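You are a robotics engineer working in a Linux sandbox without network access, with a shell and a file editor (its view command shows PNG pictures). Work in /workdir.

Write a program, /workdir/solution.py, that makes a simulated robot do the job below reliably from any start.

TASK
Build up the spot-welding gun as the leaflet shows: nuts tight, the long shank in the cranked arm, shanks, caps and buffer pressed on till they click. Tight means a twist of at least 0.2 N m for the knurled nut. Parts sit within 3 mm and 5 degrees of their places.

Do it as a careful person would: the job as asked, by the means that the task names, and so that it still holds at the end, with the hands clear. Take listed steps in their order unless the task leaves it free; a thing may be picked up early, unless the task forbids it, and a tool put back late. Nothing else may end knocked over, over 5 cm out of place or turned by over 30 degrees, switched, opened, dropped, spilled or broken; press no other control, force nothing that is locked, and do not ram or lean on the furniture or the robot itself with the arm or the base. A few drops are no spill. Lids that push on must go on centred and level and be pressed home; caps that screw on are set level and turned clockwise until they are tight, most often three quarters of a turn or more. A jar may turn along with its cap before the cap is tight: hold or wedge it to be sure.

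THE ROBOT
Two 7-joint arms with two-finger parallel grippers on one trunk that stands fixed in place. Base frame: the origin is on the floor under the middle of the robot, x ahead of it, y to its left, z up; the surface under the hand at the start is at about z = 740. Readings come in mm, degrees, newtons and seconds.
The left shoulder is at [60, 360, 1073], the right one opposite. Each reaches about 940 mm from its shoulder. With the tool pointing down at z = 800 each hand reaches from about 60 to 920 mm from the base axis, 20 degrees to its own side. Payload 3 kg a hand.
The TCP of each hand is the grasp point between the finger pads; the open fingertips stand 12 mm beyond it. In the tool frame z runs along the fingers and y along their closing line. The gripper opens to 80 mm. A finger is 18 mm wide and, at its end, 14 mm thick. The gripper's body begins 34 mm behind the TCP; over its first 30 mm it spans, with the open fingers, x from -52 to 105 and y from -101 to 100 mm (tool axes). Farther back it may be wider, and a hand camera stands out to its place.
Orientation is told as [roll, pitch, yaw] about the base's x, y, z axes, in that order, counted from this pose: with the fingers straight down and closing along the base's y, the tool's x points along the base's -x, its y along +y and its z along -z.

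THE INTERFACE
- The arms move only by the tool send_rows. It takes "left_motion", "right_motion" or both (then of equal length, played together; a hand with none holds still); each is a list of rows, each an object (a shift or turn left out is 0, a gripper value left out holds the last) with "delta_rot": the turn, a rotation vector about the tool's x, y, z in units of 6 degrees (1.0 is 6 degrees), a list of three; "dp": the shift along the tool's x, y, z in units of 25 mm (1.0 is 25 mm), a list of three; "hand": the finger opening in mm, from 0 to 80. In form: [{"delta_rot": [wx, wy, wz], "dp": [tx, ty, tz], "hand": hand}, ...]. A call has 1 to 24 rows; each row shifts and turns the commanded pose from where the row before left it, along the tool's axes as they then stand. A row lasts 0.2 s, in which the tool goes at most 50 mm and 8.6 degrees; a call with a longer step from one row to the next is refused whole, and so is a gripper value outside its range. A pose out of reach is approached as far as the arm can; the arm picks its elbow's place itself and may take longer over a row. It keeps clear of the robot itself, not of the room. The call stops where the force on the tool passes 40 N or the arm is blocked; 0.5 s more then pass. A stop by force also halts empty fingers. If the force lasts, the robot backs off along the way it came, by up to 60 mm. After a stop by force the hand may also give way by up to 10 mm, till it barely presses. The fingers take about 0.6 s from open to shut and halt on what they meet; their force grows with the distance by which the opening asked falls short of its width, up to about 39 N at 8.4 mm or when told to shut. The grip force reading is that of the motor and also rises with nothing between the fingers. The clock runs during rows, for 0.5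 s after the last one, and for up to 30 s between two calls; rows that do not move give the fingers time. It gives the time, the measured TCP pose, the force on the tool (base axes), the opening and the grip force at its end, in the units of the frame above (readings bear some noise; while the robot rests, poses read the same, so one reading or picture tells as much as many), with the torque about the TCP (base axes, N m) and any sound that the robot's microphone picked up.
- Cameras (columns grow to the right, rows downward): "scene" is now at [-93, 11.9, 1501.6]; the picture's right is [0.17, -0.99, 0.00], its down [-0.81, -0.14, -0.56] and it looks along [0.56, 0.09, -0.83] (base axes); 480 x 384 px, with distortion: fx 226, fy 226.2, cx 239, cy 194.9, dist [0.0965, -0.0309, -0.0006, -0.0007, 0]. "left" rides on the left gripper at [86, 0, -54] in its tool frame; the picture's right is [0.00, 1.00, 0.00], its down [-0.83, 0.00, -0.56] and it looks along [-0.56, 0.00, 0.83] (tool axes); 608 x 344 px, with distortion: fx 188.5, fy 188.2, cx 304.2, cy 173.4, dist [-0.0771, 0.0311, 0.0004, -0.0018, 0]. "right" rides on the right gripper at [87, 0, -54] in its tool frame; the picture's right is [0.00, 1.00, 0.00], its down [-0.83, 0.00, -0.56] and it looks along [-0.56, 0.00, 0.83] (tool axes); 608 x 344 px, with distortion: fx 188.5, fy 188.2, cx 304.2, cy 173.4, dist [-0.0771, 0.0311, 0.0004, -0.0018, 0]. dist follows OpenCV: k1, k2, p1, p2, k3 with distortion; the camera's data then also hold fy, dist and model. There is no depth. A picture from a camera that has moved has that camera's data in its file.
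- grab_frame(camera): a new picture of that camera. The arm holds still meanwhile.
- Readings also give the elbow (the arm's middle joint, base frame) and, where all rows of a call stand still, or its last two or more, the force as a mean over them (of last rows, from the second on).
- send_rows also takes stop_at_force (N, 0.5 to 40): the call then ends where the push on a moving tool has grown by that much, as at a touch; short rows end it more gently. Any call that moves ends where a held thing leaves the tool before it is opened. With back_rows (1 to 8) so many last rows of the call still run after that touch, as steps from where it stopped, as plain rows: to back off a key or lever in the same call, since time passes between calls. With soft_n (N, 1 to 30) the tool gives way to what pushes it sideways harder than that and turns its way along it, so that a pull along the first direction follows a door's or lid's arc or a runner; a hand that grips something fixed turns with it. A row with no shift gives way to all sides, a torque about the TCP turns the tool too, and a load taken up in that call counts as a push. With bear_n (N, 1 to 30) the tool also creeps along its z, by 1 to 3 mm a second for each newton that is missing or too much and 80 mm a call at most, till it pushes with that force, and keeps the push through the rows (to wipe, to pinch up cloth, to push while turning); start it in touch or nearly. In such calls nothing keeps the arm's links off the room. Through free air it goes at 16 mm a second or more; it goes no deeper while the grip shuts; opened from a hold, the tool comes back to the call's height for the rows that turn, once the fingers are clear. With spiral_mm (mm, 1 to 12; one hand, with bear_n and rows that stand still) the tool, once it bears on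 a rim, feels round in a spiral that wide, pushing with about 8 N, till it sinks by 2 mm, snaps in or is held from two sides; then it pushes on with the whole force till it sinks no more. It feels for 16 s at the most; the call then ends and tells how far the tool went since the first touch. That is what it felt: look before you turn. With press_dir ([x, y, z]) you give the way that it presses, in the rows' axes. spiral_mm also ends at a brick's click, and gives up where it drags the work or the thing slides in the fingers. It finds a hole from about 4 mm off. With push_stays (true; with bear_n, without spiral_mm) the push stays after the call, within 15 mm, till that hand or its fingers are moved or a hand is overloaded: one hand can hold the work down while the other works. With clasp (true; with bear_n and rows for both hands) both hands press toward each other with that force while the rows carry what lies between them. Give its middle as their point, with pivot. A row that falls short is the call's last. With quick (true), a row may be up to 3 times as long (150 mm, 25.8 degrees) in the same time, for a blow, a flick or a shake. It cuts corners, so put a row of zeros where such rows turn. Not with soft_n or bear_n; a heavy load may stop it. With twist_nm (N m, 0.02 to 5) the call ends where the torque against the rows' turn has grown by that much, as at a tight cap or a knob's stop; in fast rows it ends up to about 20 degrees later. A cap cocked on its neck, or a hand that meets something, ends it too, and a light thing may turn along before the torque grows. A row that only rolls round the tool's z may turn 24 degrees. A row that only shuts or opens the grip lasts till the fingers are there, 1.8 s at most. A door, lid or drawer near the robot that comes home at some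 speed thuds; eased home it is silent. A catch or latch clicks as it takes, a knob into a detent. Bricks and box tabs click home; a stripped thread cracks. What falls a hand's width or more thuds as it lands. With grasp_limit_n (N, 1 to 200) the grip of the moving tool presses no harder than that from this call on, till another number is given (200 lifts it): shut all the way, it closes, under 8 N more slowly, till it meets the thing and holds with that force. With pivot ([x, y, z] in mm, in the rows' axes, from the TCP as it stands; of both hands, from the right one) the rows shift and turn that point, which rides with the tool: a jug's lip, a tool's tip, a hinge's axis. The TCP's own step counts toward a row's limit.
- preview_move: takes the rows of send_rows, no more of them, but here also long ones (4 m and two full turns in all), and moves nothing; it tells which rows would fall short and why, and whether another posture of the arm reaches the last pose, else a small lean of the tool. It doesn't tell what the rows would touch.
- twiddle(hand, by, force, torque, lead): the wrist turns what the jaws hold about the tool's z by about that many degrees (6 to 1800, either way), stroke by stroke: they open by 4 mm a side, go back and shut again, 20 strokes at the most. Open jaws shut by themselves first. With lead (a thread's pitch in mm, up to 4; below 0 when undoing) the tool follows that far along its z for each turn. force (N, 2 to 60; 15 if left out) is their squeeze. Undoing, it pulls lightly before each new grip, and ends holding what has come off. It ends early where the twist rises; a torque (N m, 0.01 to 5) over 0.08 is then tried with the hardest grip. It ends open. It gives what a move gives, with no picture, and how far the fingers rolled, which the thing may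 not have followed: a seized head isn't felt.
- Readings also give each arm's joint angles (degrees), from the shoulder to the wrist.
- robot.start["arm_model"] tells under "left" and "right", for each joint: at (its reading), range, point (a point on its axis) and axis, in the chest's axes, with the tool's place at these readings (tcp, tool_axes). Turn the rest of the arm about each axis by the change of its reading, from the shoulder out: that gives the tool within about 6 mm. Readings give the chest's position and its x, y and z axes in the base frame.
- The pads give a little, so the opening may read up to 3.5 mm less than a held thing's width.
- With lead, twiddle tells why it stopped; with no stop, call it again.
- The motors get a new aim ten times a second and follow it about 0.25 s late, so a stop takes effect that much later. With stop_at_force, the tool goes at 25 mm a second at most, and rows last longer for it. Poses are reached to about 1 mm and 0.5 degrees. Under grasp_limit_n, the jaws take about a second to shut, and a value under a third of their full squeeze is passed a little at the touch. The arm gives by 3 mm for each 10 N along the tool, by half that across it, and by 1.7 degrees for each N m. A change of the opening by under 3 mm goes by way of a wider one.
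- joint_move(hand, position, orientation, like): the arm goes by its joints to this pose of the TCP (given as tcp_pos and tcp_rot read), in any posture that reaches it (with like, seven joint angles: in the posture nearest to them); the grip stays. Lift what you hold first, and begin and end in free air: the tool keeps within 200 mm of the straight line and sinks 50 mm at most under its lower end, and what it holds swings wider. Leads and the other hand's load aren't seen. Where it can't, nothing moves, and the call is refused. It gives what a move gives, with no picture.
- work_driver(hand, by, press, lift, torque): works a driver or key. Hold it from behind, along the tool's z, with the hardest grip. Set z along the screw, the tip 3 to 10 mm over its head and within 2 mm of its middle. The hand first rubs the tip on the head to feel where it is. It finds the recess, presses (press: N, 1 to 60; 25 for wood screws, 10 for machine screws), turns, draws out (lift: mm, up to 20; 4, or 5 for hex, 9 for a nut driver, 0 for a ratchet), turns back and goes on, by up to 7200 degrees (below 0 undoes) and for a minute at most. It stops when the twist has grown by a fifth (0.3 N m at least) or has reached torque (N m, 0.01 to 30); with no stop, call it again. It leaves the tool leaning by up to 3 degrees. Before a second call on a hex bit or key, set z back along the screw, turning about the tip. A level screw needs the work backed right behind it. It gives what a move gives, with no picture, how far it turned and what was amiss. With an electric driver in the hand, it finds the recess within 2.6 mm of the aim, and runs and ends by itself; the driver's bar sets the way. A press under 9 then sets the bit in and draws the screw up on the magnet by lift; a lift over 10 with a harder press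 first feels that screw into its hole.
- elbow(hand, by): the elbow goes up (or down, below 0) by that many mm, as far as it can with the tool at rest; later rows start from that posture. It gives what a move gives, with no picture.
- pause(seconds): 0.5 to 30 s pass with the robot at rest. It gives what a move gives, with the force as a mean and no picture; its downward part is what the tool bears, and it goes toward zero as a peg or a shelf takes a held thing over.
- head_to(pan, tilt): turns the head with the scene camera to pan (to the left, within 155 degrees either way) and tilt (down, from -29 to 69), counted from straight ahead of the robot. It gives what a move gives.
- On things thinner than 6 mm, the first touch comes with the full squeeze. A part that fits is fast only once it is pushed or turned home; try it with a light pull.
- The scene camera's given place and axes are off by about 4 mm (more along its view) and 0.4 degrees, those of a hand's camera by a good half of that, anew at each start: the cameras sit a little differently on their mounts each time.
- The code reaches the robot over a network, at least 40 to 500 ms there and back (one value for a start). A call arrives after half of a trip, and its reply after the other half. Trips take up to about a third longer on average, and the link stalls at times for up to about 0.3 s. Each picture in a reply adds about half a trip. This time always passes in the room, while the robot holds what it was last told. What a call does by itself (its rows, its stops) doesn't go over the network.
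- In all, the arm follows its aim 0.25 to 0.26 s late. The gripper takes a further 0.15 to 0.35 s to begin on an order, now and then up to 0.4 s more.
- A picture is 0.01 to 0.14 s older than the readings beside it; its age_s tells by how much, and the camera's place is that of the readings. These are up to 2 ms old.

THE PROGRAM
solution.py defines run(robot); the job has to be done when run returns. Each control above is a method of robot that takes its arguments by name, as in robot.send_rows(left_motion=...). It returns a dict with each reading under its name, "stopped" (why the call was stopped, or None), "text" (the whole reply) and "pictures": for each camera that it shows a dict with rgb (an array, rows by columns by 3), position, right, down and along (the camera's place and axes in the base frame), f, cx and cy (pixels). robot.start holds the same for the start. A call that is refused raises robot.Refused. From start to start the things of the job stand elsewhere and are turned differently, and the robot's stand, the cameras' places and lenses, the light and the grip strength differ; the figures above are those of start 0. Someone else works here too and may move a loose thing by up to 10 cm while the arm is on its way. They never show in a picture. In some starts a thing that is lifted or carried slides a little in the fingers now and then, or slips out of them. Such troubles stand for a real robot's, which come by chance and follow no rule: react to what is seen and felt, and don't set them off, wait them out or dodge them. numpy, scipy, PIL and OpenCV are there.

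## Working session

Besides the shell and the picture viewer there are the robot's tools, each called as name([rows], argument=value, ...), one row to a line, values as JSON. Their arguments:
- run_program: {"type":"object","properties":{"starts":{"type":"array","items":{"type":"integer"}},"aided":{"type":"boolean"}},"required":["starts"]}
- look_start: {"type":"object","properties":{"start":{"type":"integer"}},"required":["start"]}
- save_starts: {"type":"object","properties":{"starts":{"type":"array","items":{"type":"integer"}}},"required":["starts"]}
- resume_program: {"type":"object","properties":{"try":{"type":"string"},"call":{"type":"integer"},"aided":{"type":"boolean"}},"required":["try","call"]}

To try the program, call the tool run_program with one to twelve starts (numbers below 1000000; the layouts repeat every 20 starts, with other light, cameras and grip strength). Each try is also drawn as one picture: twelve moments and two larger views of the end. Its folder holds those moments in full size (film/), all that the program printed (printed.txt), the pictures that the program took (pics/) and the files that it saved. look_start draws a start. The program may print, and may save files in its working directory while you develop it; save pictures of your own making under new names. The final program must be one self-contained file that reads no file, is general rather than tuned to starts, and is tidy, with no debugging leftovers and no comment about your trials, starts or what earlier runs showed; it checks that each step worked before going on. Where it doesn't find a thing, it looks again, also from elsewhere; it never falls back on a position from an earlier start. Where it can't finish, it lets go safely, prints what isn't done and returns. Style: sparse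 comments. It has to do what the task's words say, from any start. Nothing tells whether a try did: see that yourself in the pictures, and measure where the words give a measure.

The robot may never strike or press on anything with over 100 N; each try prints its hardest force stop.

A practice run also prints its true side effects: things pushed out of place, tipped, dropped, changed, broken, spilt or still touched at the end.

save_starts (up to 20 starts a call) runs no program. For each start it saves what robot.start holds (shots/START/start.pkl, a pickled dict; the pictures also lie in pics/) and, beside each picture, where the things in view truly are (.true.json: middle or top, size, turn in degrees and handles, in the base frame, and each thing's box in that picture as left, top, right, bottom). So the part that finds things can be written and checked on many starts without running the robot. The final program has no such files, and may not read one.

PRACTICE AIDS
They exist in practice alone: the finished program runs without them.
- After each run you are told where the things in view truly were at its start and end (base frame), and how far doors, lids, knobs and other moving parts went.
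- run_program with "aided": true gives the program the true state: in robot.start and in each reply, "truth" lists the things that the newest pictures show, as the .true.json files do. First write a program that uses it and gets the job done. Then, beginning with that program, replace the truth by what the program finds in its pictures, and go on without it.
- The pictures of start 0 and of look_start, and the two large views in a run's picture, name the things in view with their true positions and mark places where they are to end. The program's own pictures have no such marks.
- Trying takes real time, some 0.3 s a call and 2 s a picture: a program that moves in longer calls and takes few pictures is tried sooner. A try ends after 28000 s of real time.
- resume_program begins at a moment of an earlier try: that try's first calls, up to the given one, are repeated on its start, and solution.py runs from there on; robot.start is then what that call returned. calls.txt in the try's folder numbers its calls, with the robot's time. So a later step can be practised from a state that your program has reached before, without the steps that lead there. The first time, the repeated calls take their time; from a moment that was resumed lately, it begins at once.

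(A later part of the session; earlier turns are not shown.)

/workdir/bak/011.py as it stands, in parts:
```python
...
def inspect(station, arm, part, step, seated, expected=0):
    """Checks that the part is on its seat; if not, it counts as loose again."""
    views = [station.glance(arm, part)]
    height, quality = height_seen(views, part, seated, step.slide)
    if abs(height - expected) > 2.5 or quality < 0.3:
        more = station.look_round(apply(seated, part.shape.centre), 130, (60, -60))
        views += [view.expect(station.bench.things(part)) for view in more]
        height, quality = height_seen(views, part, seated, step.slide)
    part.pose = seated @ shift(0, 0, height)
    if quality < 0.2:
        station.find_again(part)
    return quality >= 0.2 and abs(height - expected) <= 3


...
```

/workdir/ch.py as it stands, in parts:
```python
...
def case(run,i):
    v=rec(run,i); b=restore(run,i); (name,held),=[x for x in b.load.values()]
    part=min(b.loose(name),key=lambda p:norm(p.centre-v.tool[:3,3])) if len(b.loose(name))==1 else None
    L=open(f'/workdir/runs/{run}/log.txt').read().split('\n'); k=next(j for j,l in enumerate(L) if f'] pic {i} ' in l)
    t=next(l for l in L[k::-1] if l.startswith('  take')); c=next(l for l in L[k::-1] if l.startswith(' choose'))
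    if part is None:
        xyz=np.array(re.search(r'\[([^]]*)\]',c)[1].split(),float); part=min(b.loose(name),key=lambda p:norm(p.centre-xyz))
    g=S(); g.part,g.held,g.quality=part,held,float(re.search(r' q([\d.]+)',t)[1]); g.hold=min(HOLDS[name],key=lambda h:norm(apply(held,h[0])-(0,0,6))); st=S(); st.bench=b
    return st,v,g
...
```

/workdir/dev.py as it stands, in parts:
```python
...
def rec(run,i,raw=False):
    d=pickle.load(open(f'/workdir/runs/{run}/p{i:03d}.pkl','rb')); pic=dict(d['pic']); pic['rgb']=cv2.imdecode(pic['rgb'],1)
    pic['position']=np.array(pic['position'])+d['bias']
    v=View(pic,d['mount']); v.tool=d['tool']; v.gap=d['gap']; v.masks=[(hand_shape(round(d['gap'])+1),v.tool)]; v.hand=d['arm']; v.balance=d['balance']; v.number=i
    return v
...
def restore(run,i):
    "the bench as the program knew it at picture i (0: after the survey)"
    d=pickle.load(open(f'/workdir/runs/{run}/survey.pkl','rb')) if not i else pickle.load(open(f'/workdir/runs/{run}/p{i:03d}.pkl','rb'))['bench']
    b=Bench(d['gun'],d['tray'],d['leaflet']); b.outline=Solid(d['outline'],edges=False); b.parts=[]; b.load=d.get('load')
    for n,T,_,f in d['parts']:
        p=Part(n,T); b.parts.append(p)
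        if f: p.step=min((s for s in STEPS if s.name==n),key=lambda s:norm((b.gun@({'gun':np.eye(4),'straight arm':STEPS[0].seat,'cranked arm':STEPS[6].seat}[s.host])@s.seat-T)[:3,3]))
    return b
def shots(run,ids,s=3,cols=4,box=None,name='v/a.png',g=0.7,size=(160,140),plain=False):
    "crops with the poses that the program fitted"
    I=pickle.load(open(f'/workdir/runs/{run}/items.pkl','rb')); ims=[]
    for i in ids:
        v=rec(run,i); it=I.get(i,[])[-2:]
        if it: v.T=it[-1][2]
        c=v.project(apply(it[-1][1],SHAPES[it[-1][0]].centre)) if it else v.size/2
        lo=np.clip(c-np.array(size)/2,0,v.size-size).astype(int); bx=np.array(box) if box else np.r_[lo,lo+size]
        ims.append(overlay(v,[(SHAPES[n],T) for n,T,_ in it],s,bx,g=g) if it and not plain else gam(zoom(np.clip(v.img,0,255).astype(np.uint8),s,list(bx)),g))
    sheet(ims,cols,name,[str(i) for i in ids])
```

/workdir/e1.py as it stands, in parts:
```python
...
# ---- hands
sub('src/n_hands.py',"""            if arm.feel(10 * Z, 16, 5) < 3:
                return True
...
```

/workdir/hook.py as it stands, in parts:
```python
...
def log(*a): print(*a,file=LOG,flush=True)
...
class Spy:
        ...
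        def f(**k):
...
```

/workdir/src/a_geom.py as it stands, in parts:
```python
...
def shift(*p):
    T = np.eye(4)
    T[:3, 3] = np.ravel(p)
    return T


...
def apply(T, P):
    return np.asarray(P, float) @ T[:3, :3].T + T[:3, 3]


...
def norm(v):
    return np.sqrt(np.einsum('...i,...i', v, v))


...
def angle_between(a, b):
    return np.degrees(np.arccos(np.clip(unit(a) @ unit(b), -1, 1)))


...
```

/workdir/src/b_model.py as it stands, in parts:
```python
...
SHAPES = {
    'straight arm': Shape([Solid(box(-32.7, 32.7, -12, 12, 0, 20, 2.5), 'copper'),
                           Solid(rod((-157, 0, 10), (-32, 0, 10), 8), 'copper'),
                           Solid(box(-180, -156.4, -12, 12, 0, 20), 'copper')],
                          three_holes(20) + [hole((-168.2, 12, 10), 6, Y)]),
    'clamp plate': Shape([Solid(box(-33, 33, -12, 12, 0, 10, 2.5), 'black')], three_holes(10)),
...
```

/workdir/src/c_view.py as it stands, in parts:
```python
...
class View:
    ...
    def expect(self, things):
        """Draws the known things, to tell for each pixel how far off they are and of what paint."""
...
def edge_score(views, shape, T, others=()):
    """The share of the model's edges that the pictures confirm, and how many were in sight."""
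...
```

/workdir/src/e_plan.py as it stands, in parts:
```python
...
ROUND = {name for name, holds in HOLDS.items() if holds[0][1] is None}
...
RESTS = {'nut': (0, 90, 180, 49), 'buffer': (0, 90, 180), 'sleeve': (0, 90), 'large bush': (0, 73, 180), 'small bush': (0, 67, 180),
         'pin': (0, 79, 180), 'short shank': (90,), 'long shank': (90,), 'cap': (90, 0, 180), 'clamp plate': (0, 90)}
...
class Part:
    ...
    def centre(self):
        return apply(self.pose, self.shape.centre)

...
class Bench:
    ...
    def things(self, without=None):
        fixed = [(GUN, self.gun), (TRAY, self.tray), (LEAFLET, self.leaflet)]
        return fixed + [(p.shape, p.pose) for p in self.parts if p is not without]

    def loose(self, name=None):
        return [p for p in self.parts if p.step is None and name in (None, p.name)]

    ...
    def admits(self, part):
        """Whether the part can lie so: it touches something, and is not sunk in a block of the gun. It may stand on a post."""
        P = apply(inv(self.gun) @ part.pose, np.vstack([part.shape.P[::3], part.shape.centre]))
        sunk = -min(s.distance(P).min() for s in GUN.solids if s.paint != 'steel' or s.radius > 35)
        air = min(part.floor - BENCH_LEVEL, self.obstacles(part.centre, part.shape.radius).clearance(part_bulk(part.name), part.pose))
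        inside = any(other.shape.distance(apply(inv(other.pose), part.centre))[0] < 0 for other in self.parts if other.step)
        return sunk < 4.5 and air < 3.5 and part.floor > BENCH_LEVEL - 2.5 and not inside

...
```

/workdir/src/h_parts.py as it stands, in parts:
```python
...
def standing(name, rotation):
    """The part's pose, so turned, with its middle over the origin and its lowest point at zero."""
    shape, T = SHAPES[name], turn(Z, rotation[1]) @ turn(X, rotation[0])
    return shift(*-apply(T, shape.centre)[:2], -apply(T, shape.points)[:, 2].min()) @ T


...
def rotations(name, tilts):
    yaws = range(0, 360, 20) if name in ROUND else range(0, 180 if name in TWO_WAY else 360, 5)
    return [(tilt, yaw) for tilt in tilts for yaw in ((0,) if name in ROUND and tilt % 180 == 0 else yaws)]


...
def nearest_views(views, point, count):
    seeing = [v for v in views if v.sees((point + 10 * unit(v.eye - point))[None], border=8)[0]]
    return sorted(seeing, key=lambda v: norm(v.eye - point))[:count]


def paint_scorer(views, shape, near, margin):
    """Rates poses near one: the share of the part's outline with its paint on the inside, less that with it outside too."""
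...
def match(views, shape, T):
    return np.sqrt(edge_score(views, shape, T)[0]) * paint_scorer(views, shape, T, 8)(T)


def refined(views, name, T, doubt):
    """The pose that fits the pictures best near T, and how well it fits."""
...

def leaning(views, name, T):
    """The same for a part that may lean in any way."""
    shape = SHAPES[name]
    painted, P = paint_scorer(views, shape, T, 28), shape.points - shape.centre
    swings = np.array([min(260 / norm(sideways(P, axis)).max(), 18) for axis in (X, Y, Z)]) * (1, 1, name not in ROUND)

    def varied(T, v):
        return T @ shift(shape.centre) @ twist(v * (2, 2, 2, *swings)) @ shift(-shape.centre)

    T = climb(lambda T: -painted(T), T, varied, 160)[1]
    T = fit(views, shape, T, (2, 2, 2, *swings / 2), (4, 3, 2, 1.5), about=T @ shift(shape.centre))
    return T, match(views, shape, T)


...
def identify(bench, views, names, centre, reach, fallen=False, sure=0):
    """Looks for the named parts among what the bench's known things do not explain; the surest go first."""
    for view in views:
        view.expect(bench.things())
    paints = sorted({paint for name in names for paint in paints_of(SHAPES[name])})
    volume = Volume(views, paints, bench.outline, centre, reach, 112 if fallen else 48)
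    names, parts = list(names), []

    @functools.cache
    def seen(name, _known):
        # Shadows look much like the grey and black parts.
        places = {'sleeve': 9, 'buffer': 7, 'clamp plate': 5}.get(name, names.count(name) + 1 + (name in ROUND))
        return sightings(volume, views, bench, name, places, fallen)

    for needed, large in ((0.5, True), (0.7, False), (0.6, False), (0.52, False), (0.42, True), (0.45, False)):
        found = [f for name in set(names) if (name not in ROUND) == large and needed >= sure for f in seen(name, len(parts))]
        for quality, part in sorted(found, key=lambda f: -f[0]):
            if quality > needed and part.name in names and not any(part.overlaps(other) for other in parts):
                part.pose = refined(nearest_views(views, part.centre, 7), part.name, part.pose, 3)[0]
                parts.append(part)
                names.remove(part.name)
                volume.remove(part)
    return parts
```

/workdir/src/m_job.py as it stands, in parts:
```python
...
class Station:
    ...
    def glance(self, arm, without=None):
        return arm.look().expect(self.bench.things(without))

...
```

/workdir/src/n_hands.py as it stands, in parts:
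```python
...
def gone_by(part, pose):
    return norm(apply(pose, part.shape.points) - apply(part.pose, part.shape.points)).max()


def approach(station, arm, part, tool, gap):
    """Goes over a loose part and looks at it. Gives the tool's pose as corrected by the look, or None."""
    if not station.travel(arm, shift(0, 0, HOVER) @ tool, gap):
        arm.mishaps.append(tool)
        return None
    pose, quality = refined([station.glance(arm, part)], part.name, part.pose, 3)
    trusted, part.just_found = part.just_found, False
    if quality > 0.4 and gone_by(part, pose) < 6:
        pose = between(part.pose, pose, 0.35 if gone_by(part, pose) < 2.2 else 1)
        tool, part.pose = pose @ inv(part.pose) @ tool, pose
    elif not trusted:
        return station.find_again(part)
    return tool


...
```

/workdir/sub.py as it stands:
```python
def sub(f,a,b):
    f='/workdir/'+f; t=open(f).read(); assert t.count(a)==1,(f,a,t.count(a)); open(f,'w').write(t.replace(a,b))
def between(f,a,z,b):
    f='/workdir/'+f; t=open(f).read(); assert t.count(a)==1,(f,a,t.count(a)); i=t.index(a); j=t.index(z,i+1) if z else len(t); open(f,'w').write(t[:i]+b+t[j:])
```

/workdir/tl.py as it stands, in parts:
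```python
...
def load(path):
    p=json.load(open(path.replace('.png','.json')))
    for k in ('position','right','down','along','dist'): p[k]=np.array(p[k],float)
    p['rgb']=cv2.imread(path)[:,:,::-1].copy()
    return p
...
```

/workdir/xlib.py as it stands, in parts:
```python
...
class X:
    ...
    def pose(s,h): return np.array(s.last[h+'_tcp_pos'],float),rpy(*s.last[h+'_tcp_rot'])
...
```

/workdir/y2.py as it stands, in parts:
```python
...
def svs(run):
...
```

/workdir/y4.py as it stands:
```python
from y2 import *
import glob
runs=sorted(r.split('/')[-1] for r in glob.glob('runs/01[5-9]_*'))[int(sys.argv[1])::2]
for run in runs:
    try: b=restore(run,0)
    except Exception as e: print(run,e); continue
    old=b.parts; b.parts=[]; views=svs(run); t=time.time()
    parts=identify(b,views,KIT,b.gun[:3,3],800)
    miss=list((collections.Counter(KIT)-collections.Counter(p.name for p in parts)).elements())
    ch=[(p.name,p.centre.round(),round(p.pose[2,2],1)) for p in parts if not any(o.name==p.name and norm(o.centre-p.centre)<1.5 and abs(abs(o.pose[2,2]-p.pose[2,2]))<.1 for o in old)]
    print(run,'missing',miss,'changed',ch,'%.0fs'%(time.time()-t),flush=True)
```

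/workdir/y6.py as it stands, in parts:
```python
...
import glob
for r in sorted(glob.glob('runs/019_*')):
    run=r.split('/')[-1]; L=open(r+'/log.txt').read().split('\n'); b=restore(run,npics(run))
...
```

```bash
cd /workdir && cat mc.py; echo ------; cat mb.py; echo -----; cat src/c_view.py
```

```text
"parts fallen on the gun, offline: python mc.py SEED COUNT [see]"
from fake import *
import fake
def settle(b,p,T,rng):
    sol=[(s,S) for sh,S in b.things(p) for s in sh.solids if norm(apply(S,s.centre)-T[:3,3])<s.radius+p.shape.radius+170]
    own=np.vstack([p.shape.points,p.shape.P[::2]]); oth=np.vstack([apply(S,np.vstack([s.points,Solid(s.points,spacing=3).edges[:,:3]])) for s,S in sol])
    faces=[s.planes@inv(S) for s,S in sol]; cs=np.array([apply(S,s.centre) for s,S in sol]); rs=np.array([s.radius for s,S in sol])
    def free(T):
        P=apply(T,own); c=apply(T,p.shape.centre)
        if P[:,2].min()<740: return False
        for k in np.flatnonzero(norm(cs-c)<rs+p.shape.radius):
            if (faces[k][:,:3]@P.T+faces[k][:,3:]).max(0).min()<-0.1: return False
        Q=oth[norm(oth-c)<p.shape.radius]
        return not len(Q) or p.shape.distance(apply(inv(T),Q)).min()>-0.1
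    for st in (4,1,0.25):
        while free(shift(0,0,-st)@T): T=shift(0,0,-st)@T
    for i in range(2500):
        a=10**rng.uniform(-1,0.3); d=rng.normal(size=3)*a; d[2]=-abs(d[2])*0.5-0.25*norm(d[:2])
        U=shift(d)@turned_about(T,apply(T,p.shape.centre),rng.normal(size=3)*(1,1,.4),a*70/p.shape.radius)
        if free(U): T=U
    return T
def case(seed):
    rng=np.random.default_rng(seed); s=int(rng.integers(20)); k=int(rng.integers(20)); r=Fake(s,{}); b=r.b; arms=fake_arms(s)
    for st in STEPS[:k]:
        p=b.loose(st.name)[0]; p.pose=b.seat(st); p.step=st
    st=STEPS[k]; p=b.loose(st.name)[0]; target=b.seat(st); c=apply(target,p.shape.centre); way=unit((p.centre-c)*(1,1,0))
    c=c+way*rng.uniform(0,150)+rng.normal(size=3)*(15,15,0); c[2]=880
    R=turn(rng.normal(size=3),90 if rng.random()<.5 else 6) if p.name in ROUND else turn(rng.normal(size=3),6)
    T=shift(c)@R@turn(Z,rng.normal()*20)@shift(-target[:3,3])@target@shift(-p.shape.centre); p.pose=settle(b,p,T,rng); b.step=st
    return r,b,arms,k,p,target
if __name__=='__main__':
    for seed in range(int(sys.argv[1]),int(sys.argv[1])+int(sys.argv[2])):
        r,b,arms,k,p,target=case(seed); t=time.time(); o=[]; head='%d %d %s g%s t%d'%(seed,k,p.name,apply(inv(b.gun),p.centre).round().astype(int).tolist(),angle_between(p.pose[:3,2],Z))
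        if 'see' in sys.argv:
            st=Station(r); st.bench=Bench(b.gun,b.tray,b.leaflet); st.bench.outline=b.outline; st.bench.step=b.step
            for q in b.parts:
                if q is not p: x=Part(q.name,q.pose); x.step=q.step; st.bench.parts.append(x)
            for a in st.arms: a.balance=np.array(COL['bench'],float)
            old=list(st.bench.parts); pt=np.r_[p.centre[:2]+(20,-15),775]; st.review(st.look_round(pt,170,(0,75,-75)),pt,130,0.5); f=[q for q in st.bench.parts if q not in old]
            print(head,'NOT SEEN' if not f else 'off %.1f %.0f'%(norm(f[0].centre-p.centre),angle_between(f[0].pose[:3,2],p.pose[:3,2])),'%.0fs'%(time.time()-t),flush=True); continue
        for tries in range(4):
            c,a=choose(b,arms,[p],target)
            if c==np.inf: o.append('**FAIL**'); break
            if a[0]=='fit': o.append(f'fit {c:.1f} {desc(a[1])}'); break
            if a[0]=='relay': o.append(f'relay {c:.1f} {desc(a[1])}'); break
            p.pose=settle(b,p,shift(a[4]-2.5*(not a[5])*unit(a[4])+Z)@p.pose,np.random.default_rng(0)); o.append(f'drag {c:.1f} {norm(a[4]):.0f} {a[5]}')
        else: o.append('**LOOP**')
        print(head,' | '.join(o),'%.0fs'%(time.time()-t),flush=True)
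------
"parts fallen on the open bench, offline: python mb.py SEED COUNT"
from fake import *
CASES=[('nut',180),('nut',90),('nut',49),('buffer',180),('buffer',90),('sleeve',90),('large bush',180),('large bush',73),('small bush',180),('small bush',67),('pin',180),('pin',79),('cap',0),('cap',180),('cap',90),('short shank',90),('long shank',90),('clamp plate',90),('washer',180),('side plate',180)]
RIDGE={'nut':[(28,0),(70,49),(106,90),(999,180)],'buffer':[(40,0),(135,90),(999,180)],'sleeve':[(30,0),(150,90),(999,180)],'large bush':[(26,0),(110,73),(999,180)],'small bush':[(26,0),(104,67),(999,180)],'pin':[(5,0),(140,79),(999,180)],'cap':[(35,0),(165,90),(999,180)],'short shank':[(10,0),(999,90)],'long shank':[(8,0),(999,90)]}
for seed in range(int(sys.argv[1]),int(sys.argv[1])+int(sys.argv[2])):
    name,tilt=CASES[seed%len(CASES)]
    if sys.argv[3:] and name not in sys.argv[3].split(','): continue
    rng=np.random.default_rng(seed); s=int(rng.integers(20)); r=Fake(s,{}); b=r.b; arms=fake_arms(s)
    k=int(rng.choice([i for i,st in enumerate(STEPS) if st.name==name]))
    for st in STEPS[:k]:
        p=b.loose(st.name)[0]; p.pose=b.seat(st); p.step=st
    st=STEPS[k]; p=b.loose(name)[0]; target=b.seat(st); b.step=st; c0=p.centre
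    for _ in range(200):
        c=c0+rng.uniform(0,0.8)*(target[:3,3]-c0)+rng.normal(size=3)*40
        T=shift(c[0],c[1],740)@standing(name,(tilt,rng.uniform(0,360)))
        if b.obstacles(c,200,p).clearance(part_bulk(name),T)>1 and b.margin(p,T)>10: break
    p.pose=T; o=[]; t=time.time(); head='%d s%d k%d %s t%d g%s'%(seed,s,k,name,tilt,apply(inv(b.gun),p.centre)[:2].round().astype(int).tolist())
    for tries in range(6):
        c,a=choose(b,arms,[p],target)
        if c==np.inf: o.append('**FAIL**'); break
        if a[0]=='fit':
            g=a[1]; way=best_way_in(g,target,b.obstacles(target[:3,3],330,p)); tool=way[1]@inv(g.held)
            o.append(f'fit {c:.1f} {desc(g)} at {np.degrees(np.arcsin(tool[2,0])):.0f}/{np.degrees(np.arcsin(tool[2,1])):.0f}'); break
        if a[0]=='relay':
            g=a[1]; _,T,rest=best_set_down(b,arms,g,g.held,target,lambda: min(onward_cost(b,arms,p,target),40)); tl=angle_between(T[:3,2],Z)
            new=next(n for lim,n in RIDGE[name] if tl<lim) if name in RIDGE else None
            o.append(f'relay {c:.1f} {desc(g)} w{g.width:.0f} let go t{tl:.0f} up{apply(T,p.shape.points)[:,2].min()-740:.0f}>{new}')
            if new is None: p.pose=rest
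            else:
                cc=apply(T,p.shape.centre); p.pose=shift(cc[0],cc[1],740)@standing(name,(new,heading(T[:3,2])+90+rng.normal()*8))
        else: p.pose=shift(a[4]-2.5*(not a[5])*unit(a[4]))@p.pose; o.append(f'drag {c:.1f} {norm(a[4]):.0f} {a[5]}')
    else: o.append('**LOOP**')
    print(head,' | '.join(o),'%.0fs'%(time.time()-t),flush=True)
-----


# ---------------------------------------------------------------- pictures and model fitting

PAINTS = [None, 'bench', 'steel', 'white', 'silver', 'grey', 'black', 'copper', 'brass', 'red', 'green']


@functools.cache
def lens_rays(size, f, c, dist):
    """The direction of every second pixel, in the camera's frame."""
    uv = np.stack(np.meshgrid(np.arange(0.5, size[0], 2), np.arange(0.5, size[1], 2)), -1).reshape(-1, 1, 2)
    K = np.array([[f[0], 0, c[0]], [0, f[1], c[1]], [0, 0, 1]])
    xy = cv2.undistortPointsIter(uv, K, np.array(dist), None, None, (3, 30, 1e-6))[:, 0]
    return unit(np.c_[xy, np.ones(len(xy))])


class View:
    """A picture with its camera. `mount` corrects the camera's given pose."""

    def __init__(self, pic, mount=None, masks=()):
        self.img = cv2.GaussianBlur(np.asarray(pic['rgb'], np.float32), (0, 0), 0.6)
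        self.size = np.array(self.img.shape[1::-1])
        self.f = np.array([pic['f'], pic.get('fy', pic['f'])], float)
        self.c = np.array([pic['cx'], pic['cy']], float)
        self.dist = np.array(pic.get('dist', np.zeros(5)), float)
        u, _, v = np.linalg.svd(np.array([pic['right'], pic['down'], pic['along']], float).T)
        self.given = shift(pic['position'])
        self.given[:3, :3] = u @ v
        self.T = self.given if mount is None else self.given @ mount
        self.masks = list(masks)
        self.balance = self.depth = self.expected = None

    @property
    def eye(self):
        return self.T[:3, 3]

    def pixels(self, C):
        """Pixels of points given in the camera's frame."""
        depth = np.maximum(C[..., 2], 0.2 * norm(C))
        k1, k2, p1, p2, k3 = self.dist.tolist()
        x, y = C[..., 0] / depth, C[..., 1] / depth
        r2 = np.minimum(x * x + y * y, 4.5)
        g = 1 + r2 * (k1 + r2 * (k2 + r2 * k3)) + 2 * (p1 * y + p2 * x)
        return np.stack([(x * g + p2 * r2) * self.f[0] + self.c[0], (y * g + p1 * r2) * self.f[1] + self.c[1]], -1)

    def project(self, P):
        return self.pixels(apply(inv(self.T), P))

    def expect(self, things):
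        """Draws the known things, to tell for each pixel how far off they are and of what paint."""
        rays = lens_rays(*map(tuple, (self.size, self.f, self.c, self.dist)))
        depth = (BENCH_LEVEL - self.eye[2]) / np.minimum(rays @ self.T[2, :3], -0.01)
        paint = np.full(len(rays), PAINTS.index('bench'), np.uint8)
        for shape, T in self.masks + list(things):
            seat = inv(T) @ self.T
            to_centre = apply(inv(seat), shape.centre)
            near = np.flatnonzero(rays @ to_centre > np.sqrt(max(to_centre @ to_centre - shape.radius ** 2, 0))
                                  - 1e3 * (norm(to_centre) < shape.radius))
            turned = rays[near] @ seat[:3, :3].T
            for solid in shape.solids:
                entry = solid.entry(seat[:3, 3], turned)
                paint[near[entry < depth[near]]] = PAINTS.index(solid.paint)
                depth[near] = np.minimum(depth[near], entry)
        self.depth, self.expected = (cv2.resize(a.reshape(self.size[1] // 2, -1), self.size, interpolation=cv2.INTER_NEAREST)
                                     for a in (depth.astype(np.float32), paint))
        return self

    def window(self, low, high):
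        cut = np.s_[low[1]:high[1], low[0]:high[0]]
        return SimpleNamespace(img=self.img[cut], depth=self.depth[cut], expected=self.expected[cut], balance=self.balance)

    def sample(self, uv, img=None):
        uv = np.asarray(uv, np.float32)
        img = self.img if img is None else img
        count = uv.size // 2
        flat = np.resize(uv, (count // 1024 + 1, min(count + 1, 1024), 2))
        out = cv2.remap(img, flat, None, cv2.INTER_LINEAR, borderMode=cv2.BORDER_REPLICATE)
        return out.reshape((-1,) + img.shape[2:])[:count].reshape(uv.shape[:-1] + img.shape[2:])

    def holds(self, uv, border=3):
        inside = (uv > border) & (uv < self.size - 1 - border)
        return inside[..., 0] & inside[..., 1]

    def sees(self, P, others=(), border=3):
        """Which points lie in the picture with none of the (shape, pose) pairs in front of them."""
        uv = self.project(P)
        ok = self.holds(uv, border) & ((P - self.eye) @ self.T[:3, 2] > 10)
        if self.depth is not None:
            ok &= norm(P - self.eye) < self.sample(uv, self.depth) + 4
        for shape, T in list(others) + (self.masks if self.depth is None else []):
            if ok.any():
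                back = inv(T)
                ok[ok] = ~shape.blocks(apply(back, self.eye), apply(back, P[ok]))
        return ok

    def edge_profiles(self, P, T, reach):
        """Colour contrast across the model's edges, at half-pixel steps out to +-reach."""
        uv = self.project(P)
        along = unit(self.project(P + 0.2 * T) - uv)
        across = along[:, ::-1] * (1, -1)
        steps = np.arange(-2 * reach - 2, 2 * reach + 3) / 2
        line = uv[:, None] + steps[:, None] * across[:, None]
        colour = np.mean([self.sample(line + k * along[:, None]) for k in (-1, 0, 1)], 0)
        slope = norm(colour[:, 2:] - colour[:, :-2])
        return uv, across, steps[1:-1], slope, slope / (norm(colour.mean(1))[:, None] + 40)

    def find_edges(self, P, T, reach):
        """For each model edge point: the pixel of the likeliest picture edge, its normal and a weight."""
        uv, across, steps, slope, contrast = self.edge_profiles(P, T, reach)
        peak = (slope[:, 1:-1] >= slope[:, :-2]) & (slope[:, 1:-1] > slope[:, 2:])
        strength = contrast[:, 1:-1] / (contrast[:, 1:-1] + 0.12) * peak
        k = (strength * np.exp(-0.5 * (steps[1:-1] / reach) ** 2)).argmax(1)
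        i = np.arange(len(P))
        a, b, c = slope[i, k], slope[i, k + 1], slope[i, k + 2]
        offset = steps[k + 1] + 0.25 * np.clip((a - c) / np.minimum(a - 2 * b + c, -1e-6), -1, 1)
        return uv + offset[:, None] * across, across, np.maximum(strength[i, k] - 0.1, 0)


def seen_edges(view, shape, T, others=(), most=350):
    index = shape.visible_edges(apply(inv(T), view.eye))
    index = index[view.sees(apply(T, shape.P[index]), others)]
    return index[np.linspace(0, len(index) - 1, min(most, len(index))).astype(int)]


def align(scene, spread, reaches, others=()):
    """Fits parameters so that model edges fall on picture edges.

    scene(x) lists (view, camera pose, shape, pose); spread is the prior's width for each parameter.
    """
    x = np.zeros(len(spread))
    prior = np.diag(1 / np.asarray(spread, float) ** 2)
    for reach in reaches:
        found = []
        for view, camera, shape, T in scene(x):
            view.T = camera
            index = seen_edges(view, shape, T, others)
            edges = len(index) and view.find_edges(apply(T, shape.P[index]), shape.T[index] @ T[:3, :3].T, reach)
            found.append((index, edges))
        if sum(len(index) for index, _ in found) < 10:
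            break

        def misfit(x):
            return np.concatenate([((view.pixels(apply(inv(camera) @ T, shape.P[index])) - e[0]) * e[1]).sum(1)
                                   for (view, camera, shape, T), (index, e) in zip(scene(x), found) if e])

        weight = np.concatenate([e[2] for _, e in found if e])
        r = misfit(x)
        J = np.transpose([(misfit(x + 0.01 * d) - r) / 0.01 for d in np.eye(len(x))])
        step = np.zeros(len(x))
        for _ in range(6):
            w = weight / (1 + ((r + J @ step) / (0.3 * reach)) ** 2)
            step = -np.linalg.solve(J.T @ (J * w[:, None]) + prior, J.T @ (w * r) + prior @ x)
        x = x + step
    return x


def fit(views, shape, T, spread, reaches=(4, 3, 2, 1.5, 1.5), others=(), about=None):
    """Refines a pose. spread: the doubt in x, y, z and in the turns about them; 0 keeps one fixed."""
    spread = np.asarray(spread, float)
    free = np.flatnonzero(spread)
    frame = shift(apply(T, shape.centre)) if about is None else about
    local = inv(frame) @ T

    def posed(x):
        v = np.zeros(6)
        v[free] = x
        return frame @ twist(v) @ local

    return posed(align(lambda x: [(v, v.T, shape, posed(x)) for v in views], spread[free], reaches, others))


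def edge_score(views, shape, T, others=()):
    """The share of the model's edges that the pictures confirm, and how many were in sight."""
    hits = []
    for view in views:
        index = seen_edges(view, shape, T, others)
        if len(index):
            P = apply(T, shape.P[index])
            uv, across, weight = view.find_edges(P, shape.T[index] @ T[:3, :3].T, 2)
            hits.append(np.minimum(weight / 0.25, 1) * np.exp(-(norm(uv - view.project(P)) / 0.9) ** 2))
    return (np.concatenate(hits).mean(), sum(map(len, hits))) if hits else (0.0, 0)
```

```bash
cd /workdir && export OMP_NUM_THREADS=1 PYTHONPATH=.:$PYTHONPATH && cat > z1.py <<'E'
from y2 import *
import re,glob
def hyps(views,name,c,floor):
    out={}
    for rot in rotations(name,RESTS[name]):
        T=shift(c[0],c[1],floor)@standing(name,rot)
        T,q=refined(views,name,T,3)
        if q>out.get(rot[0],(0,))[0]: out[rot[0]]=(q,edge_score(views,SHAPES[name],T)[0],paint_scorer(views,SHAPES[name],T,8)(T),rot[1],T)
    return out
def rep(tag,o): print(tag,' '.join('t%d q%.2f(e%.2f p%.2f y%d)'%(t,*v[:4]) for t,v in o.items()),flush=True)
if __name__=='__main__':
    run='021_start95'
    b=restore(run,0); p=min(b.loose('nut'),key=lambda p:norm(p.centre[:2]-(275,-119))); print(p.centre,p.pose[:3,2],p.floor)
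    views=svs(run)
    for v in views: v.expect(b.things(p))
    near=nearest_views(views,p.centre,4); print([(v.number,round(norm(v.eye-p.centre))) for v in near])
    t=time.time(); rep('survey',hyps(near,'nut',p.centre,740)); print(time.time()-t)
    for ids,c in (([102],p.centre),([109,110,111],(349,100,747)),([112],(349,100,747)),([109,110,111,112],(349,100,747))):
        b=restore(run,ids[0]); q=min(b.loose('nut'),key=lambda p:norm(p.centre-c),default=None)
        vs=[rec(run,i).expect(b.things(q)) for i in ids]
        t=time.time(); rep(ids,hyps(vs,'nut',c,740)); print(time.time()-t,[round(norm(v.eye-c)) for v in vs])
E
timeout 500 python z1.py; python lg.py 021_start95 15 | cut -c1-200 | head -30
```

```text
[ 273.33 -118.15  750.32] [ 0.73 -0.17  0.66] 739.378900382116
[(10, 237), (20, 332), (9, 349), (3, 368)]
survey t0 q0.69(e0.65 p0.85 y0) t90 q0.56(e0.41 p0.88 y20) t180 q0.42(e0.36 p0.69 y0) t49 q0.56(e0.41 p0.87 y60)
0.6299030780792236
[102] t0 q0.75(e0.59 p0.97 y0) t90 q0.52(e0.35 p0.89 y80) t180 q0.60(e0.43 p0.91 y0) t49 q0.65(e0.46 p0.97 y180)
0.17646098136901855 [147]
[109, 110, 111] t0 q0.57(e0.43 p0.88 y0) t90 q0.50(e0.32 p0.88 y100) t180 q0.55(e0.41 p0.85 y0) t49 q0.78(e0.67 p0.95 y300)
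0.46685338020324707 [174, 174, 174]
[112] t0 q0.57(e0.41 p0.88 y0) t90 q0.60(e0.41 p0.94 y200) t180 q0.43(e0.38 p0.70 y0) t49 q0.78(e0.65 p0.97 y300)
0.18383002281188965 [140]
[109, 110, 111, 112] t0 q0.54(e0.38 p0.87 y0) t90 q0.48(e0.30 p0.87 y220) t180 q0.49(e0.39 p0.78 y0) t49 q0.76(e0.64 p0.95 y280)
0.6452081203460693 [174, 174, 174, 140]
STEP 15 nut t1389.5 pic101
 choose 2.4 fit R24/0 y-13 nut [273.3 -118.1 750.3] t49 <T[1.7 -0.9 -3.3] t0> 0s
  approach p102 q0.57 off [-0.3 0.1 -0.0] 3.4  <T[2.0 -0.9 -3.3] t0>
  take gap 24.3/25.2 q0.48  <T[1.7 0.6 -2.6] t0>
  register p104 host [-1.2 0.6 35.0] -1.2  <T[0.5 -0.2 -0.2] t0 y0>
  hold p104 0.72/0.48 [-0.3 0.1 -1.0] [0.0 7.6 0.0]  <T[3.7 0.9 -2.8] t49>
  register p105 host [-1.2 0.8 35.0] -1.0  <T[0.5 -0.2 -0.2] t0 y0>
  hold p105 0.82/0.48 [0.0 0.0 0.0] [0.0 0.0 0.0]  <T[3.6 0.2 -2.3] t56>
 !push failed calls 47 at [0.8 -2.0 21.3] drop 0 misses [-1.6 2.0] [-1.6 -0.3] [-1.4 -0.4] [-1.4 0.1] [-1.2 -0.3] [0.3 0.8] [0.5 -1.0] [0.8 0.8] [2.2 0.0] [] pitch 32
  register p106 host [-1.2 0.3 35.0] -1.1  <T[0.9 -0.2 -0.2] t0 y0>
 !hold p106 0.62/0.48 [1.6 0.3 2.5] [0.0 -6.8 0.0]  <T[-2.3 -0.2 0.8] t56>
  elbow sag 86
  register p107 host [-1.3 -0.2 35.0] -1.4  <T[0.9 -0.2 -0.2] t0 y0>
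  hold p107 0.69/0.48 [-0.4 0.0 0.4] [0.0 -8.1 0.0]  <T[2.7 1.6 0.8] t49>
  elbow sag 82
  register p108 host [-1.2 0.1 35.0] -1.8  <T[-0.0 0.2 -0.2] t0 y1>
  hold p108 0.84/0.48 [0.0 0.0 0.0] [0.0 0.0 0.0]  <T[2.8 1.5 0.3] t41>
 !push failed calls 59 at [1.1 0.0 17.8] drop 0 misses [0.9 0.4] [0.8 0.6] [0.1 -0.3] [-0.9 -0.5] [0.6 1.3] [-0.6 1.0] [0.0 -1.0] [2.5 -1.1] [2.1 0.3] [] pitch 17
 !set_down
 !search nut [349.5 100.2 750.0]
 !review 3 last p111 forgot [] found ['nut [347.8 99.4 747.3] t0 <T[3.2 1.6 2.7] t49>'] missing []
 choose 0.3 fit L0/0 y-45 nut [347.8 99.4 747.3] t0 <T[3.2 1.6 2.7] t49> 0s
  approach p112 q0.56 off [2.4 -0.8 0.0] 0.0  <T[0.9 2.4 2.7] t49>
  take gap 23.1/25.2 q0.50  <T[1.1 1.7 2.5] t47>
  register p114 host [-0.9 0.4 35.0] -1.5  <T[0.1 0.3 -0.2] t0 y1>
  hold p114 0.75/0.50 [0.0 0.0 0.0] [0.0 0.0 0.0]  <T[0.1 2.1 2.1] t47>
 !push failed calls 7 at [-0.4 -0.0 11.9] drop 0 misses  [] pitch 0
 !search nut [579.6 99.4 775.0]
  register p117 host [-1.3 0.5 35.0] -1.3  <T[0.4 -0.2 -0.2] t0 y0>
 !review 3 last p117 forgot [] found ['nut [617.9 57.9 771.6] t49 <T[1.1 0.1 -1.6] t49>'] missing []
```

```bash
cd /workdir && export OMP_NUM_THREADS=1 PYTHONPATH=.:$PYTHONPATH && cat > z2.py <<'E'
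from z1 import *
runs=sorted(r.split('/')[-1] for r in glob.glob('runs/02[01]_*')+glob.glob('runs/019_*'))[int(sys.argv[1])::2]
for run in runs:
    I=pickle.load(open(f'runs/{run}/items.pkl','rb'))
    for l in open(f'runs/{run}/log.txt'):
        m=re.match(r'  approach p(\d+) q([\d.]+)',l)
        if not m: continue
        i=int(m[1]); name,T,_=I[i][0]
        if name not in ROUND or name=='washer': continue
        b=restore(run,i); c=apply(T,SHAPES[name].centre); p=min(b.loose(name),key=lambda p:norm(p.centre-c))
        vs=[rec(run,i).expect(b.things(p))]; q0=match(vs,SHAPES[name],T); best=(0,)
        for rot in rotations(name,RESTS[name]):
            U,q=refined(vs,name,shift(c[0],c[1],p.floor)@standing(name,rot),3)
            a=angle_between(U[:3,2],T[:3,2])
            if a>25 and not(name=='sleeve' and a>155): best=max(best,(q,rot,a))
        print('%.2f'%(best[0]-q0),run,i,name,'t%d'%angle_between(T[:3,2],Z),'q%.2f'%q0,'alt %.2f'%best[0],best[1],'%d'%best[2],l[l.find('<'):].strip() if '<' in l else '',flush=True)
E
(timeout 550 python z2.py 0 > o0 &  timeout 550 python z2.py 1 > o1; wait); cat o0 o1 | wc -l; cat o0 o1 | sort -gr | head -40
```

```text
562
0.23 019_start67 137 nut t0 q0.52 alt 0.75 (49, 260) 49 <T[1.9 -1.7 2.7] t49>
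0.22 021_start95 112 nut t0 q0.56 alt 0.78 (49, 300) 49 <T[0.9 2.4 2.7] t49>
0.20 021_start95 102 nut t49 q0.56 alt 0.76 (0, 0) 49 <T[2.0 -0.9 -3.3] t0>
0.19 019_start67 142 nut t0 q0.66 alt 0.84 (49, 220) 49 <T[-1.4 -1.9 2.6] t49>
0.12 021_start98 34 buffer t0 q0.68 alt 0.80 (90, 100) 89 <T[-0.7 0.2 -0.2] t87>
0.11 021_start90 43 buffer t180 q0.76 alt 0.86 (0, 0) 180 <T[-1.0 -0.2 -0.6] t0>
0.11 019_start64 76 pin t0 q0.32 alt 0.43 (79, 40) 79 <T[-1.3 0.6 -0.1] t0>
0.07 021_start92 76 nut t0 q0.60 alt 0.67 (49, 240) 49 <T[-0.2 -0.5 -0.0] t0>
0.07 020_start78 38 buffer t89 q0.76 alt 0.83 (90, 80) 179 <T[2.0 -0.1 -0.1] t87>
0.07 020_start77 121 cap t89 q0.59 alt 0.66 (0, 0) 89 
0.05 021_start95 30 nut t0 q0.68 alt 0.72 (90, 300) 89 <T[1.9 0.6 -0.7] t0>
0.05 020_start84 71 pin t0 q0.44 alt 0.49 (79, 60) 79 <T[-1.2 0.5 0.1] t0>
0.05 020_start83 163 nut t0 q0.66 alt 0.71 (90, 300) 89 <T[0.9 0.3 -0.2] t0>
0.05 019_start73 113 cap t89 q0.62 alt 0.67 (0, 0) 89 
0.05 019_start67 162 cap t89 q0.57 alt 0.62 (0, 0) 89 <T[-1.3 -0.2 -0.2] t90>
0.05 019_start64 71 pin t0 q0.38 alt 0.42 (79, 60) 79 <T[-0.8 0.2 -0.2] t0>
0.04 021_start98 107 nut t0 q0.67 alt 0.71 (90, 260) 89 <T[0.2 0.1 -0.3] t0>
0.04 021_start97 109 cap t89 q0.64 alt 0.68 (0, 0) 89 
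0.04 021_start89 93 nut t0 q0.68 alt 0.72 (90, 240) 89 <T[-0.5 0.3 0.0] t0>
0.04 020_start85 132 cap t89 q0.65 alt 0.69 (0, 0) 89 
0.04 020_start83 146 nut t0 q0.67 alt 0.70 (90, 280) 89 <T[1.1 -0.0 -0.1] t0>
0.04 020_start81 37 nut t0 q0.68 alt 0.72 (90, 280) 89 <T[-0.1 1.3 -0.7] t0>
0.04 020_start77 40 nut t0 q0.67 alt 0.70 (90, 300) 89 <T[1.1 -0.2 -1.1] t0>
0.03 021_start94 30 nut t0 q0.71 alt 0.74 (49, 340) 49 <T[0.7 1.4 -0.6] t0>
0.03 021_start93 124 cap t89 q0.64 alt 0.67 (0, 0) 89 
0.03 021_start88 95 nut t0 q0.68 alt 0.71 (90, 260) 89 <T[0.8 -0.6 -0.3] t0>
0.03 020_start83 157 nut t0 q0.69 alt 0.72 (49, 300) 49 <T[1.5 0.0 -0.1] t0>
0.03 020_start79 95 nut t0 q0.67 alt 0.70 (90, 300) 89 <T[0.5 1.1 -0.8] t0>
0.03 019_start74 30 nut t0 q0.67 alt 0.70 (49, 320) 49 <T[1.3 1.3 -0.6] t0>
0.03 019_start69 90 nut t0 q0.70 alt 0.72 (49, 260) 49 <T[-0.4 -0.5 0.2] t0>
0.03 019_start67 30 nut t0 q0.67 alt 0.69 (90, 280) 89 <T[0.4 -0.9 -0.5] t0>
0.03 019_start66 113 nut t0 q0.62 alt 0.65 (49, 280) 49 <T[0.4 -0.2 -0.3] t0>
0.03 019_start64 114 cap t89 q0.63 alt 0.65 (0, 0) 89 
0.02 021_start94 99 short shank t86 q0.59 alt 0.61 (90, 200) 170 
0.02 021_start94 69 nut t0 q0.68 alt 0.70 (49, 340) 49 <T[0.3 0.6 -0.5] t0>
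0.02 021_start90 96 nut t0 q0.68 alt 0.71 (49, 240) 49 <T[-0.4 1.2 -0.7] t0>
0.02 020_start83 90 nut t0 q0.70 alt 0.73 (90, 320) 89 <T[1.4 0.7 -0.4] t0>
0.02 020_start82 78 nut t0 q0.74 alt 0.76 (49, 260) 49 <T[0.7 -0.2 -0.6] t0>
0.02 020_start81 130 cap t89 q0.59 alt 0.61 (0, 0) 89 <T[-1.1 1.5 -0.4] t90>
0.02 020_start79 91 nut t0 q0.69 alt 0.70 (90, 300) 89 <T[0.3 1.5 -0.8] t0>
```

```bash
cd /workdir && export OMP_NUM_THREADS=1 PYTHONPATH=.:$PYTHONPATH && python - <<'E'
from sub import sub
sub('src/h_parts.py','''def leaning(views, name, T):''','''def rival(views, part):
    """The best other way in which a round part may lie at its place, and by how much better that fits the pictures."""
    tilts = RESTS.get(part.name, ()) if part.name in ROUND else ()
    poses = [shift(*part.centre[:2], part.floor) @ standing(part.name, rotation) for rotation in rotations(part.name, tilts)]
    fits = [refined(views, part.name, T, 3) for T in poses if angle_between(T[:3, 2], part.pose[:3, 2]) > 25]
    if not fits:
        return part.pose, 0

    def rating(pose, quality):
        return quality + 0.05 * (abs(angle_between(pose[:3, 2], Z) - tilts[0]) < 8)

    best = max(fits, key=lambda f: rating(*f))
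    return best[0], rating(*best) - rating(*refined(views, part.name, part.pose, 3))


def leaning(views, name, T):''')
sub('src/h_parts.py','''"""The same for a part that may lean in any way."""''','''"""The pose that fits best near T for a part that may lean in any way, and how well it fits."""''')
sub('src/h_parts.py','''                part.pose = refined(nearest_views(views, part.centre, 7), part.name, part.pose, 3)[0]
''','''                pose, gain = rival(nearest_views(views, part.centre, 4), part)
                if gain > 0.02 and bench.admits(Part(part.name, pose)):
                    part.pose = pose
                part.pose = refined(nearest_views(views, part.centre, 7), part.name, part.pose, 3)[0]
''')
sub('src/n_hands.py','''    pose, quality = refined([station.glance(arm, part)], part.name, part.pose, 3)
    trusted, part.just_found = part.just_found, False
    if quality > 0.4 and gone_by(part, pose) < 6:
''','''    views = [station.glance(arm, part)]
    pose, quality = refined(views, part.name, part.pose, 3)
    trusted, part.just_found = part.just_found, False
    if quality > 0.4 and gone_by(part, pose) < 6 and (trusted or rival(views, part)[1] < 0.05):
''')
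E
sed -i "s/runs\/01\[5-9\]_\*/runs\/02[01]_*/" y4.py
(timeout 560 python y4.py 0 > o0 2>&1 &  timeout 560 python y4.py 1 > o1 2>&1; wait); cat o0 o1
```

```text
020_start76 missing [] changed [] 15s
020_start78 missing [] changed [] 17s
020_start80 missing [] changed [] 15s
020_start82 missing [] changed [] 16s
020_start84 missing [] changed [] 16s
020_start86 missing ['cap', 'cap'] changed [] 15s
021_start88 missing [] changed [('cap', array([ 510., -199.,  756.]), np.float64(0.0))] 16s
021_start90 missing [] changed [('buffer', array([ 399., -109.,  750.]), np.float64(1.0))] 16s
021_start92 missing [] changed [] 16s
021_start94 missing [] changed [] 15s
021_start96 missing [] changed [] 15s
021_start98 missing [] changed [('buffer', array([ 669., -202.,  749.]), np.float64(0.0))] 16s
020_start77 missing [] changed [] 16s
020_start79 missing [] changed [] 16s
020_start81 missing [] changed [] 17s
020_start83 missing [] changed [] 16s
020_start85 missing [] changed [('cap', array([ 460., -225.,  756.]), np.float64(0.0))] 16s
020_start87 missing [] changed [] 19s
021_start89 missing [] changed [('sleeve', array([ 545., -298.,  763.]), np.float64(1.0))] 16s
021_start91 missing [] changed [] 15s
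021_start93 missing [] changed [] 15s
021_start95 missing [] changed [('nut', array([ 274., -119.,  748.]), np.float64(1.0))] 16s
021_start97 missing [] changed [] 16s
021_start99 missing [] changed [] 16s
```

```bash
cd /workdir && python lg.py 021_start88 0 i | cut -c1-200 | head -90; python lg.py 021_start89 5 | cut -c1-200 | head -20
```

```text
STEP 0 straight arm t79.5 pic20
 choose 0.8 fit L0/0 y-88 straight arm [400.4 303.7 751.0] t0 <T[0.6 0.3 -1.0] t0 y-0> 0s
  approach p21 q0.00 off [2.1 -0.1 0.0] 2.7  <T[39.5 -27.6 -1.1] t0 y-6>
 !search straight arm [400.4 303.7 751.0]
 !review 3 last p24 forgot [] found ['straight arm [441.5 276.0 750.7] t0 <T[0.5 -0.0 -0.7] t0 y0>'] missing ['cap']
 !take failed
 choose 7.3 fit L0/0 y-92 straight arm [441.5 276.0 750.7] t0 <T[0.5 -0.0 -0.7] t0 y0> 0s
  approach p25 q0.79 off [0.1 1.6 0.3] -0.2  <T[0.4 -1.6 -1.0] t0 y1>
  take gap 15.2/16.0 q0.79  <T[-0.1 -1.1 -1.0] t0 y0>
  hold p27 1.04/0.82 [0.1 0.2 0.4] [-0.4 -1.4 -0.2]  <T[0.4 -1.0 -1.1] t1 y0>
    . at [0.6 -0.2 55.1] F [0.7 -0.7 -4.6] 
    . at [0.4 0.2 49.3] F [-0.9 0.7 -0.4] 
    . at [0.2 0.4 47.8] F [-1.5 1.1 -0.9] 
    . at [-0.1 0.4 46.4] F [-1.0 0.5 -0.9] 
    . at [-0.3 0.4 45.1] F [-1.3 0.7 -0.1] 
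    . at [-0.4 0.4 44.8] F [-1.1 1.0 0.7] 
    . at [0.3 0.6 42.2] F [-2.0 0.9 -0.6] 
    . at [-0.0 0.8 36.6] F [-1.6 0.6 0.4] 
    . at [-0.0 0.7 33.8] F [-1.6 1.0 -0.4] 
    . at [-0.3 0.9 32.7] F [-1.3 0.6 -1.1] 
    . at [-0.2 0.8 31.0] F [-1.6 0.4 -0.5] 
    . at [-0.4 0.9 29.9] F [-1.3 0.4 0.8] 
    . at [-0.8 0.8 28.4] F [-1.0 0.6 0.0] 
    . at [-0.9 0.9 28.3] F [-0.5 -0.2 1.9] 
    . at [-0.9 0.8 28.3] F [-3.6 -0.9 3.9] 
    . at [0.8 0.2 30.2] F [-1.3 0.6 -0.2] 
    . at [0.9 0.1 29.1] F [-1.2 -0.3 1.8] 
    . at [0.8 0.1 29.1] F [-0.8 -0.2 5.1] 
    . at [-0.5 -0.5 32.0] F [-1.3 1.2 0.2] 
    . at [-0.6 -0.5 31.2] F [-1.6 0.3 -0.2] 
    . at [-0.0 -0.1 32.3] F [-0.7 1.2 3.9] 
 !push failed calls 21 at [-0.0 -0.1 32.3] drop 0 misses [-0.9 0.8] [0.8 0.1] [] pitch 1
 !search straight arm [545.4 260.9 775.0]
 !review 3 last p30 forgot [] found ['straight arm [548.6 267.6 795.7] t16 <T[-1.6 1.4 6.3] t18 y-2>'] missing ['cap']
 choose 13.8 drag left [0.0 150.0] True straight arm [548.6 267.6 795.7] t16 <T[-1.6 1.4 6.3] t18 y-2> 0s
  approach p31 q0.64 off [1.8 0.5 0.0] 0.6  <T[-3.5 1.0 6.3] t18 y-3>
 !search straight arm [550.5 268.0 775.0]
 !review 3 last p34 forgot [] found ['straight arm [546.7 268.5 802.3] t18 <T[0.3 0.5 -0.3] t19 y-0>'] missing ['cap']
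 choose 5.0 fit L17/9 y87 straight arm [546.7 268.5 802.3] t18 <T[0.3 0.5 -0.3] t19 y-0> 0s
  approach p35 q0.80 off [-0.2 -0.0 0.2] 0.0  <T[0.5 0.5 -0.4] t19 y-0>
  take gap 15.4/16.0 q0.78  <T[0.6 0.9 -0.6] t19 y-0>
  hold p37 1.00/0.78 [-0.2 -0.2 -0.9] [0.1 -0.4 0.1]  <T[0.8 1.6 -1.4] t0 y0>
    . at [0.4 -0.2 55.1] F [-0.5 -0.2 -1.0] 
    . at [0.4 -0.2 49.3] F [-0.1 0.4 0.2] 
    . at [-0.7 -0.6 48.0] F [0.2 0.9 1.1] 
    . at [0.0 0.6 46.7] F [-0.7 0.8 0.0] 
    . at [0.0 0.7 45.0] F [-0.2 0.7 1.0] 
    . at [0.3 -0.5 44.4] F [-0.7 0.8 0.8] 
    . at [-0.4 -0.6 42.8] F [0.3 1.0 -0.4] 
    . at [-0.4 0.5 36.5] F [-0.5 1.2 0.6] 
    . at [-0.4 0.4 34.3] F [-0.8 0.4 0.4] 
    . at [-0.1 -0.9 33.0] F [0.2 1.6 0.2] 
    . at [-0.2 0.1 31.7] F [-0.0 1.2 1.0] 
    . at [-0.1 -0.9 31.0] F [-0.0 1.7 1.2] 
    . at [0.0 -0.6 29.2] F [-0.4 0.8 -0.3] 
    . at [-0.1 -0.8 27.7] F [-0.2 1.4 1.7] 
    . at [-0.4 -0.1 27.1] F [-0.2 0.6 0.9] 
    . at [0.1 0.1 20.8] F [0.1 -0.3 1.2] 
    . at [0.5 -0.4 14.8] F [-0.2 0.3 1.6] 
    . at [0.2 -0.2 9.3] F [3.3 2.0 1.3] 
    . at [0.3 -0.2 3.0] F [-0.9 0.8 1.8] 
    . at [0.3 -0.2 2.5] F [-0.5 0.3 0.3] 
    . at [0.2 0.0 1.3] F [-0.3 0.7 2.3] 
    . at [0.6 0.1 0.9] F [-2.6 -1.2 5.7] 
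    . at [0.6 0.1 1.0] F [-1.7 0.9 2.1] 
  push calls 23 at [0.6 0.1 1.0] drop 0 misses  [] pitch 2
  hold p38 1.03/0.80 [-0.1 0.1 -0.5] [0.2 -0.5 -0.1]  <T[0.4 0.9 -1.5] t0 y-0>
  seen [39] h0.7 q0.86  <T[0.5 -0.0 0.2] t0 y0>
  fast []
STEP 5 sleeve t509.6 pic45
 choose 1.1 fit R0/0 y-15 sleeve [545.3 -298.5 755.1] t0 <T[-1.3 0.5 7.9] t0> 0s
  approach p46 q0.49 off [3.8 -0.5 0.0] 0.0  <T[-5.1 1.0 7.8] t0>
  take gap 18.9/19.6 q0.40  <T[-5.2 0.6 8.6] t0>
  hold p48 0.63/0.40 [0.9 -0.2 -0.8] [-0.0 16.7 -0.0]  <T[-2.7 -2.2 8.4] t0>
  hold p49 0.87/0.40 [0.0 0.0 0.0] [0.0 0.0 0.0]  <T[-5.4 -0.8 7.0] t17>
 !push failed calls 17 at [1.3 0.7 32.1] drop 0 misses  [] pitch 17
  hold p50 0.73/0.40 [0.0 0.0 0.0] [0.0 0.0 0.0]  <T[2.1 -3.9 7.3] t17>
 !push failed calls 17 at [3.5 0.1 29.9] drop 0 misses  [] pitch 16
 !set_down
  elbow sag 139
 !search sleeve [350.1 197.0 751.5]
 !review 3 last p53 forgot [] found ['sleeve [349.8 195.1 754.7] t0 <T[-0.8 -0.1 0.3] t0>'] missing []
 choose 0.5 fit R0/0 y59 sleeve [349.8 195.1 754.7] t0 <T[-0.8 -0.1 0.3] t0> 0s
  approach p54 q0.80 off [0.1 0.3 -0.0] 0.0  <T[-0.9 -0.4 0.3] t0>
  take gap 19.0/19.6 q0.68  <T[-0.7 0.2 0.5] t0>
  hold p56 0.79/0.68 [0.0 0.0 0.0] [0.0 0.0 0.0]  <T[-0.7 0.3 -0.3] t0>
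  push calls 24 at [0.0 0.9 0.6] drop 0 misses  [] pitch 0
  seen [57] h-0.3 q0.34  <T[-1.1 0.6 0.8] t0>
  elbow sag 103
```

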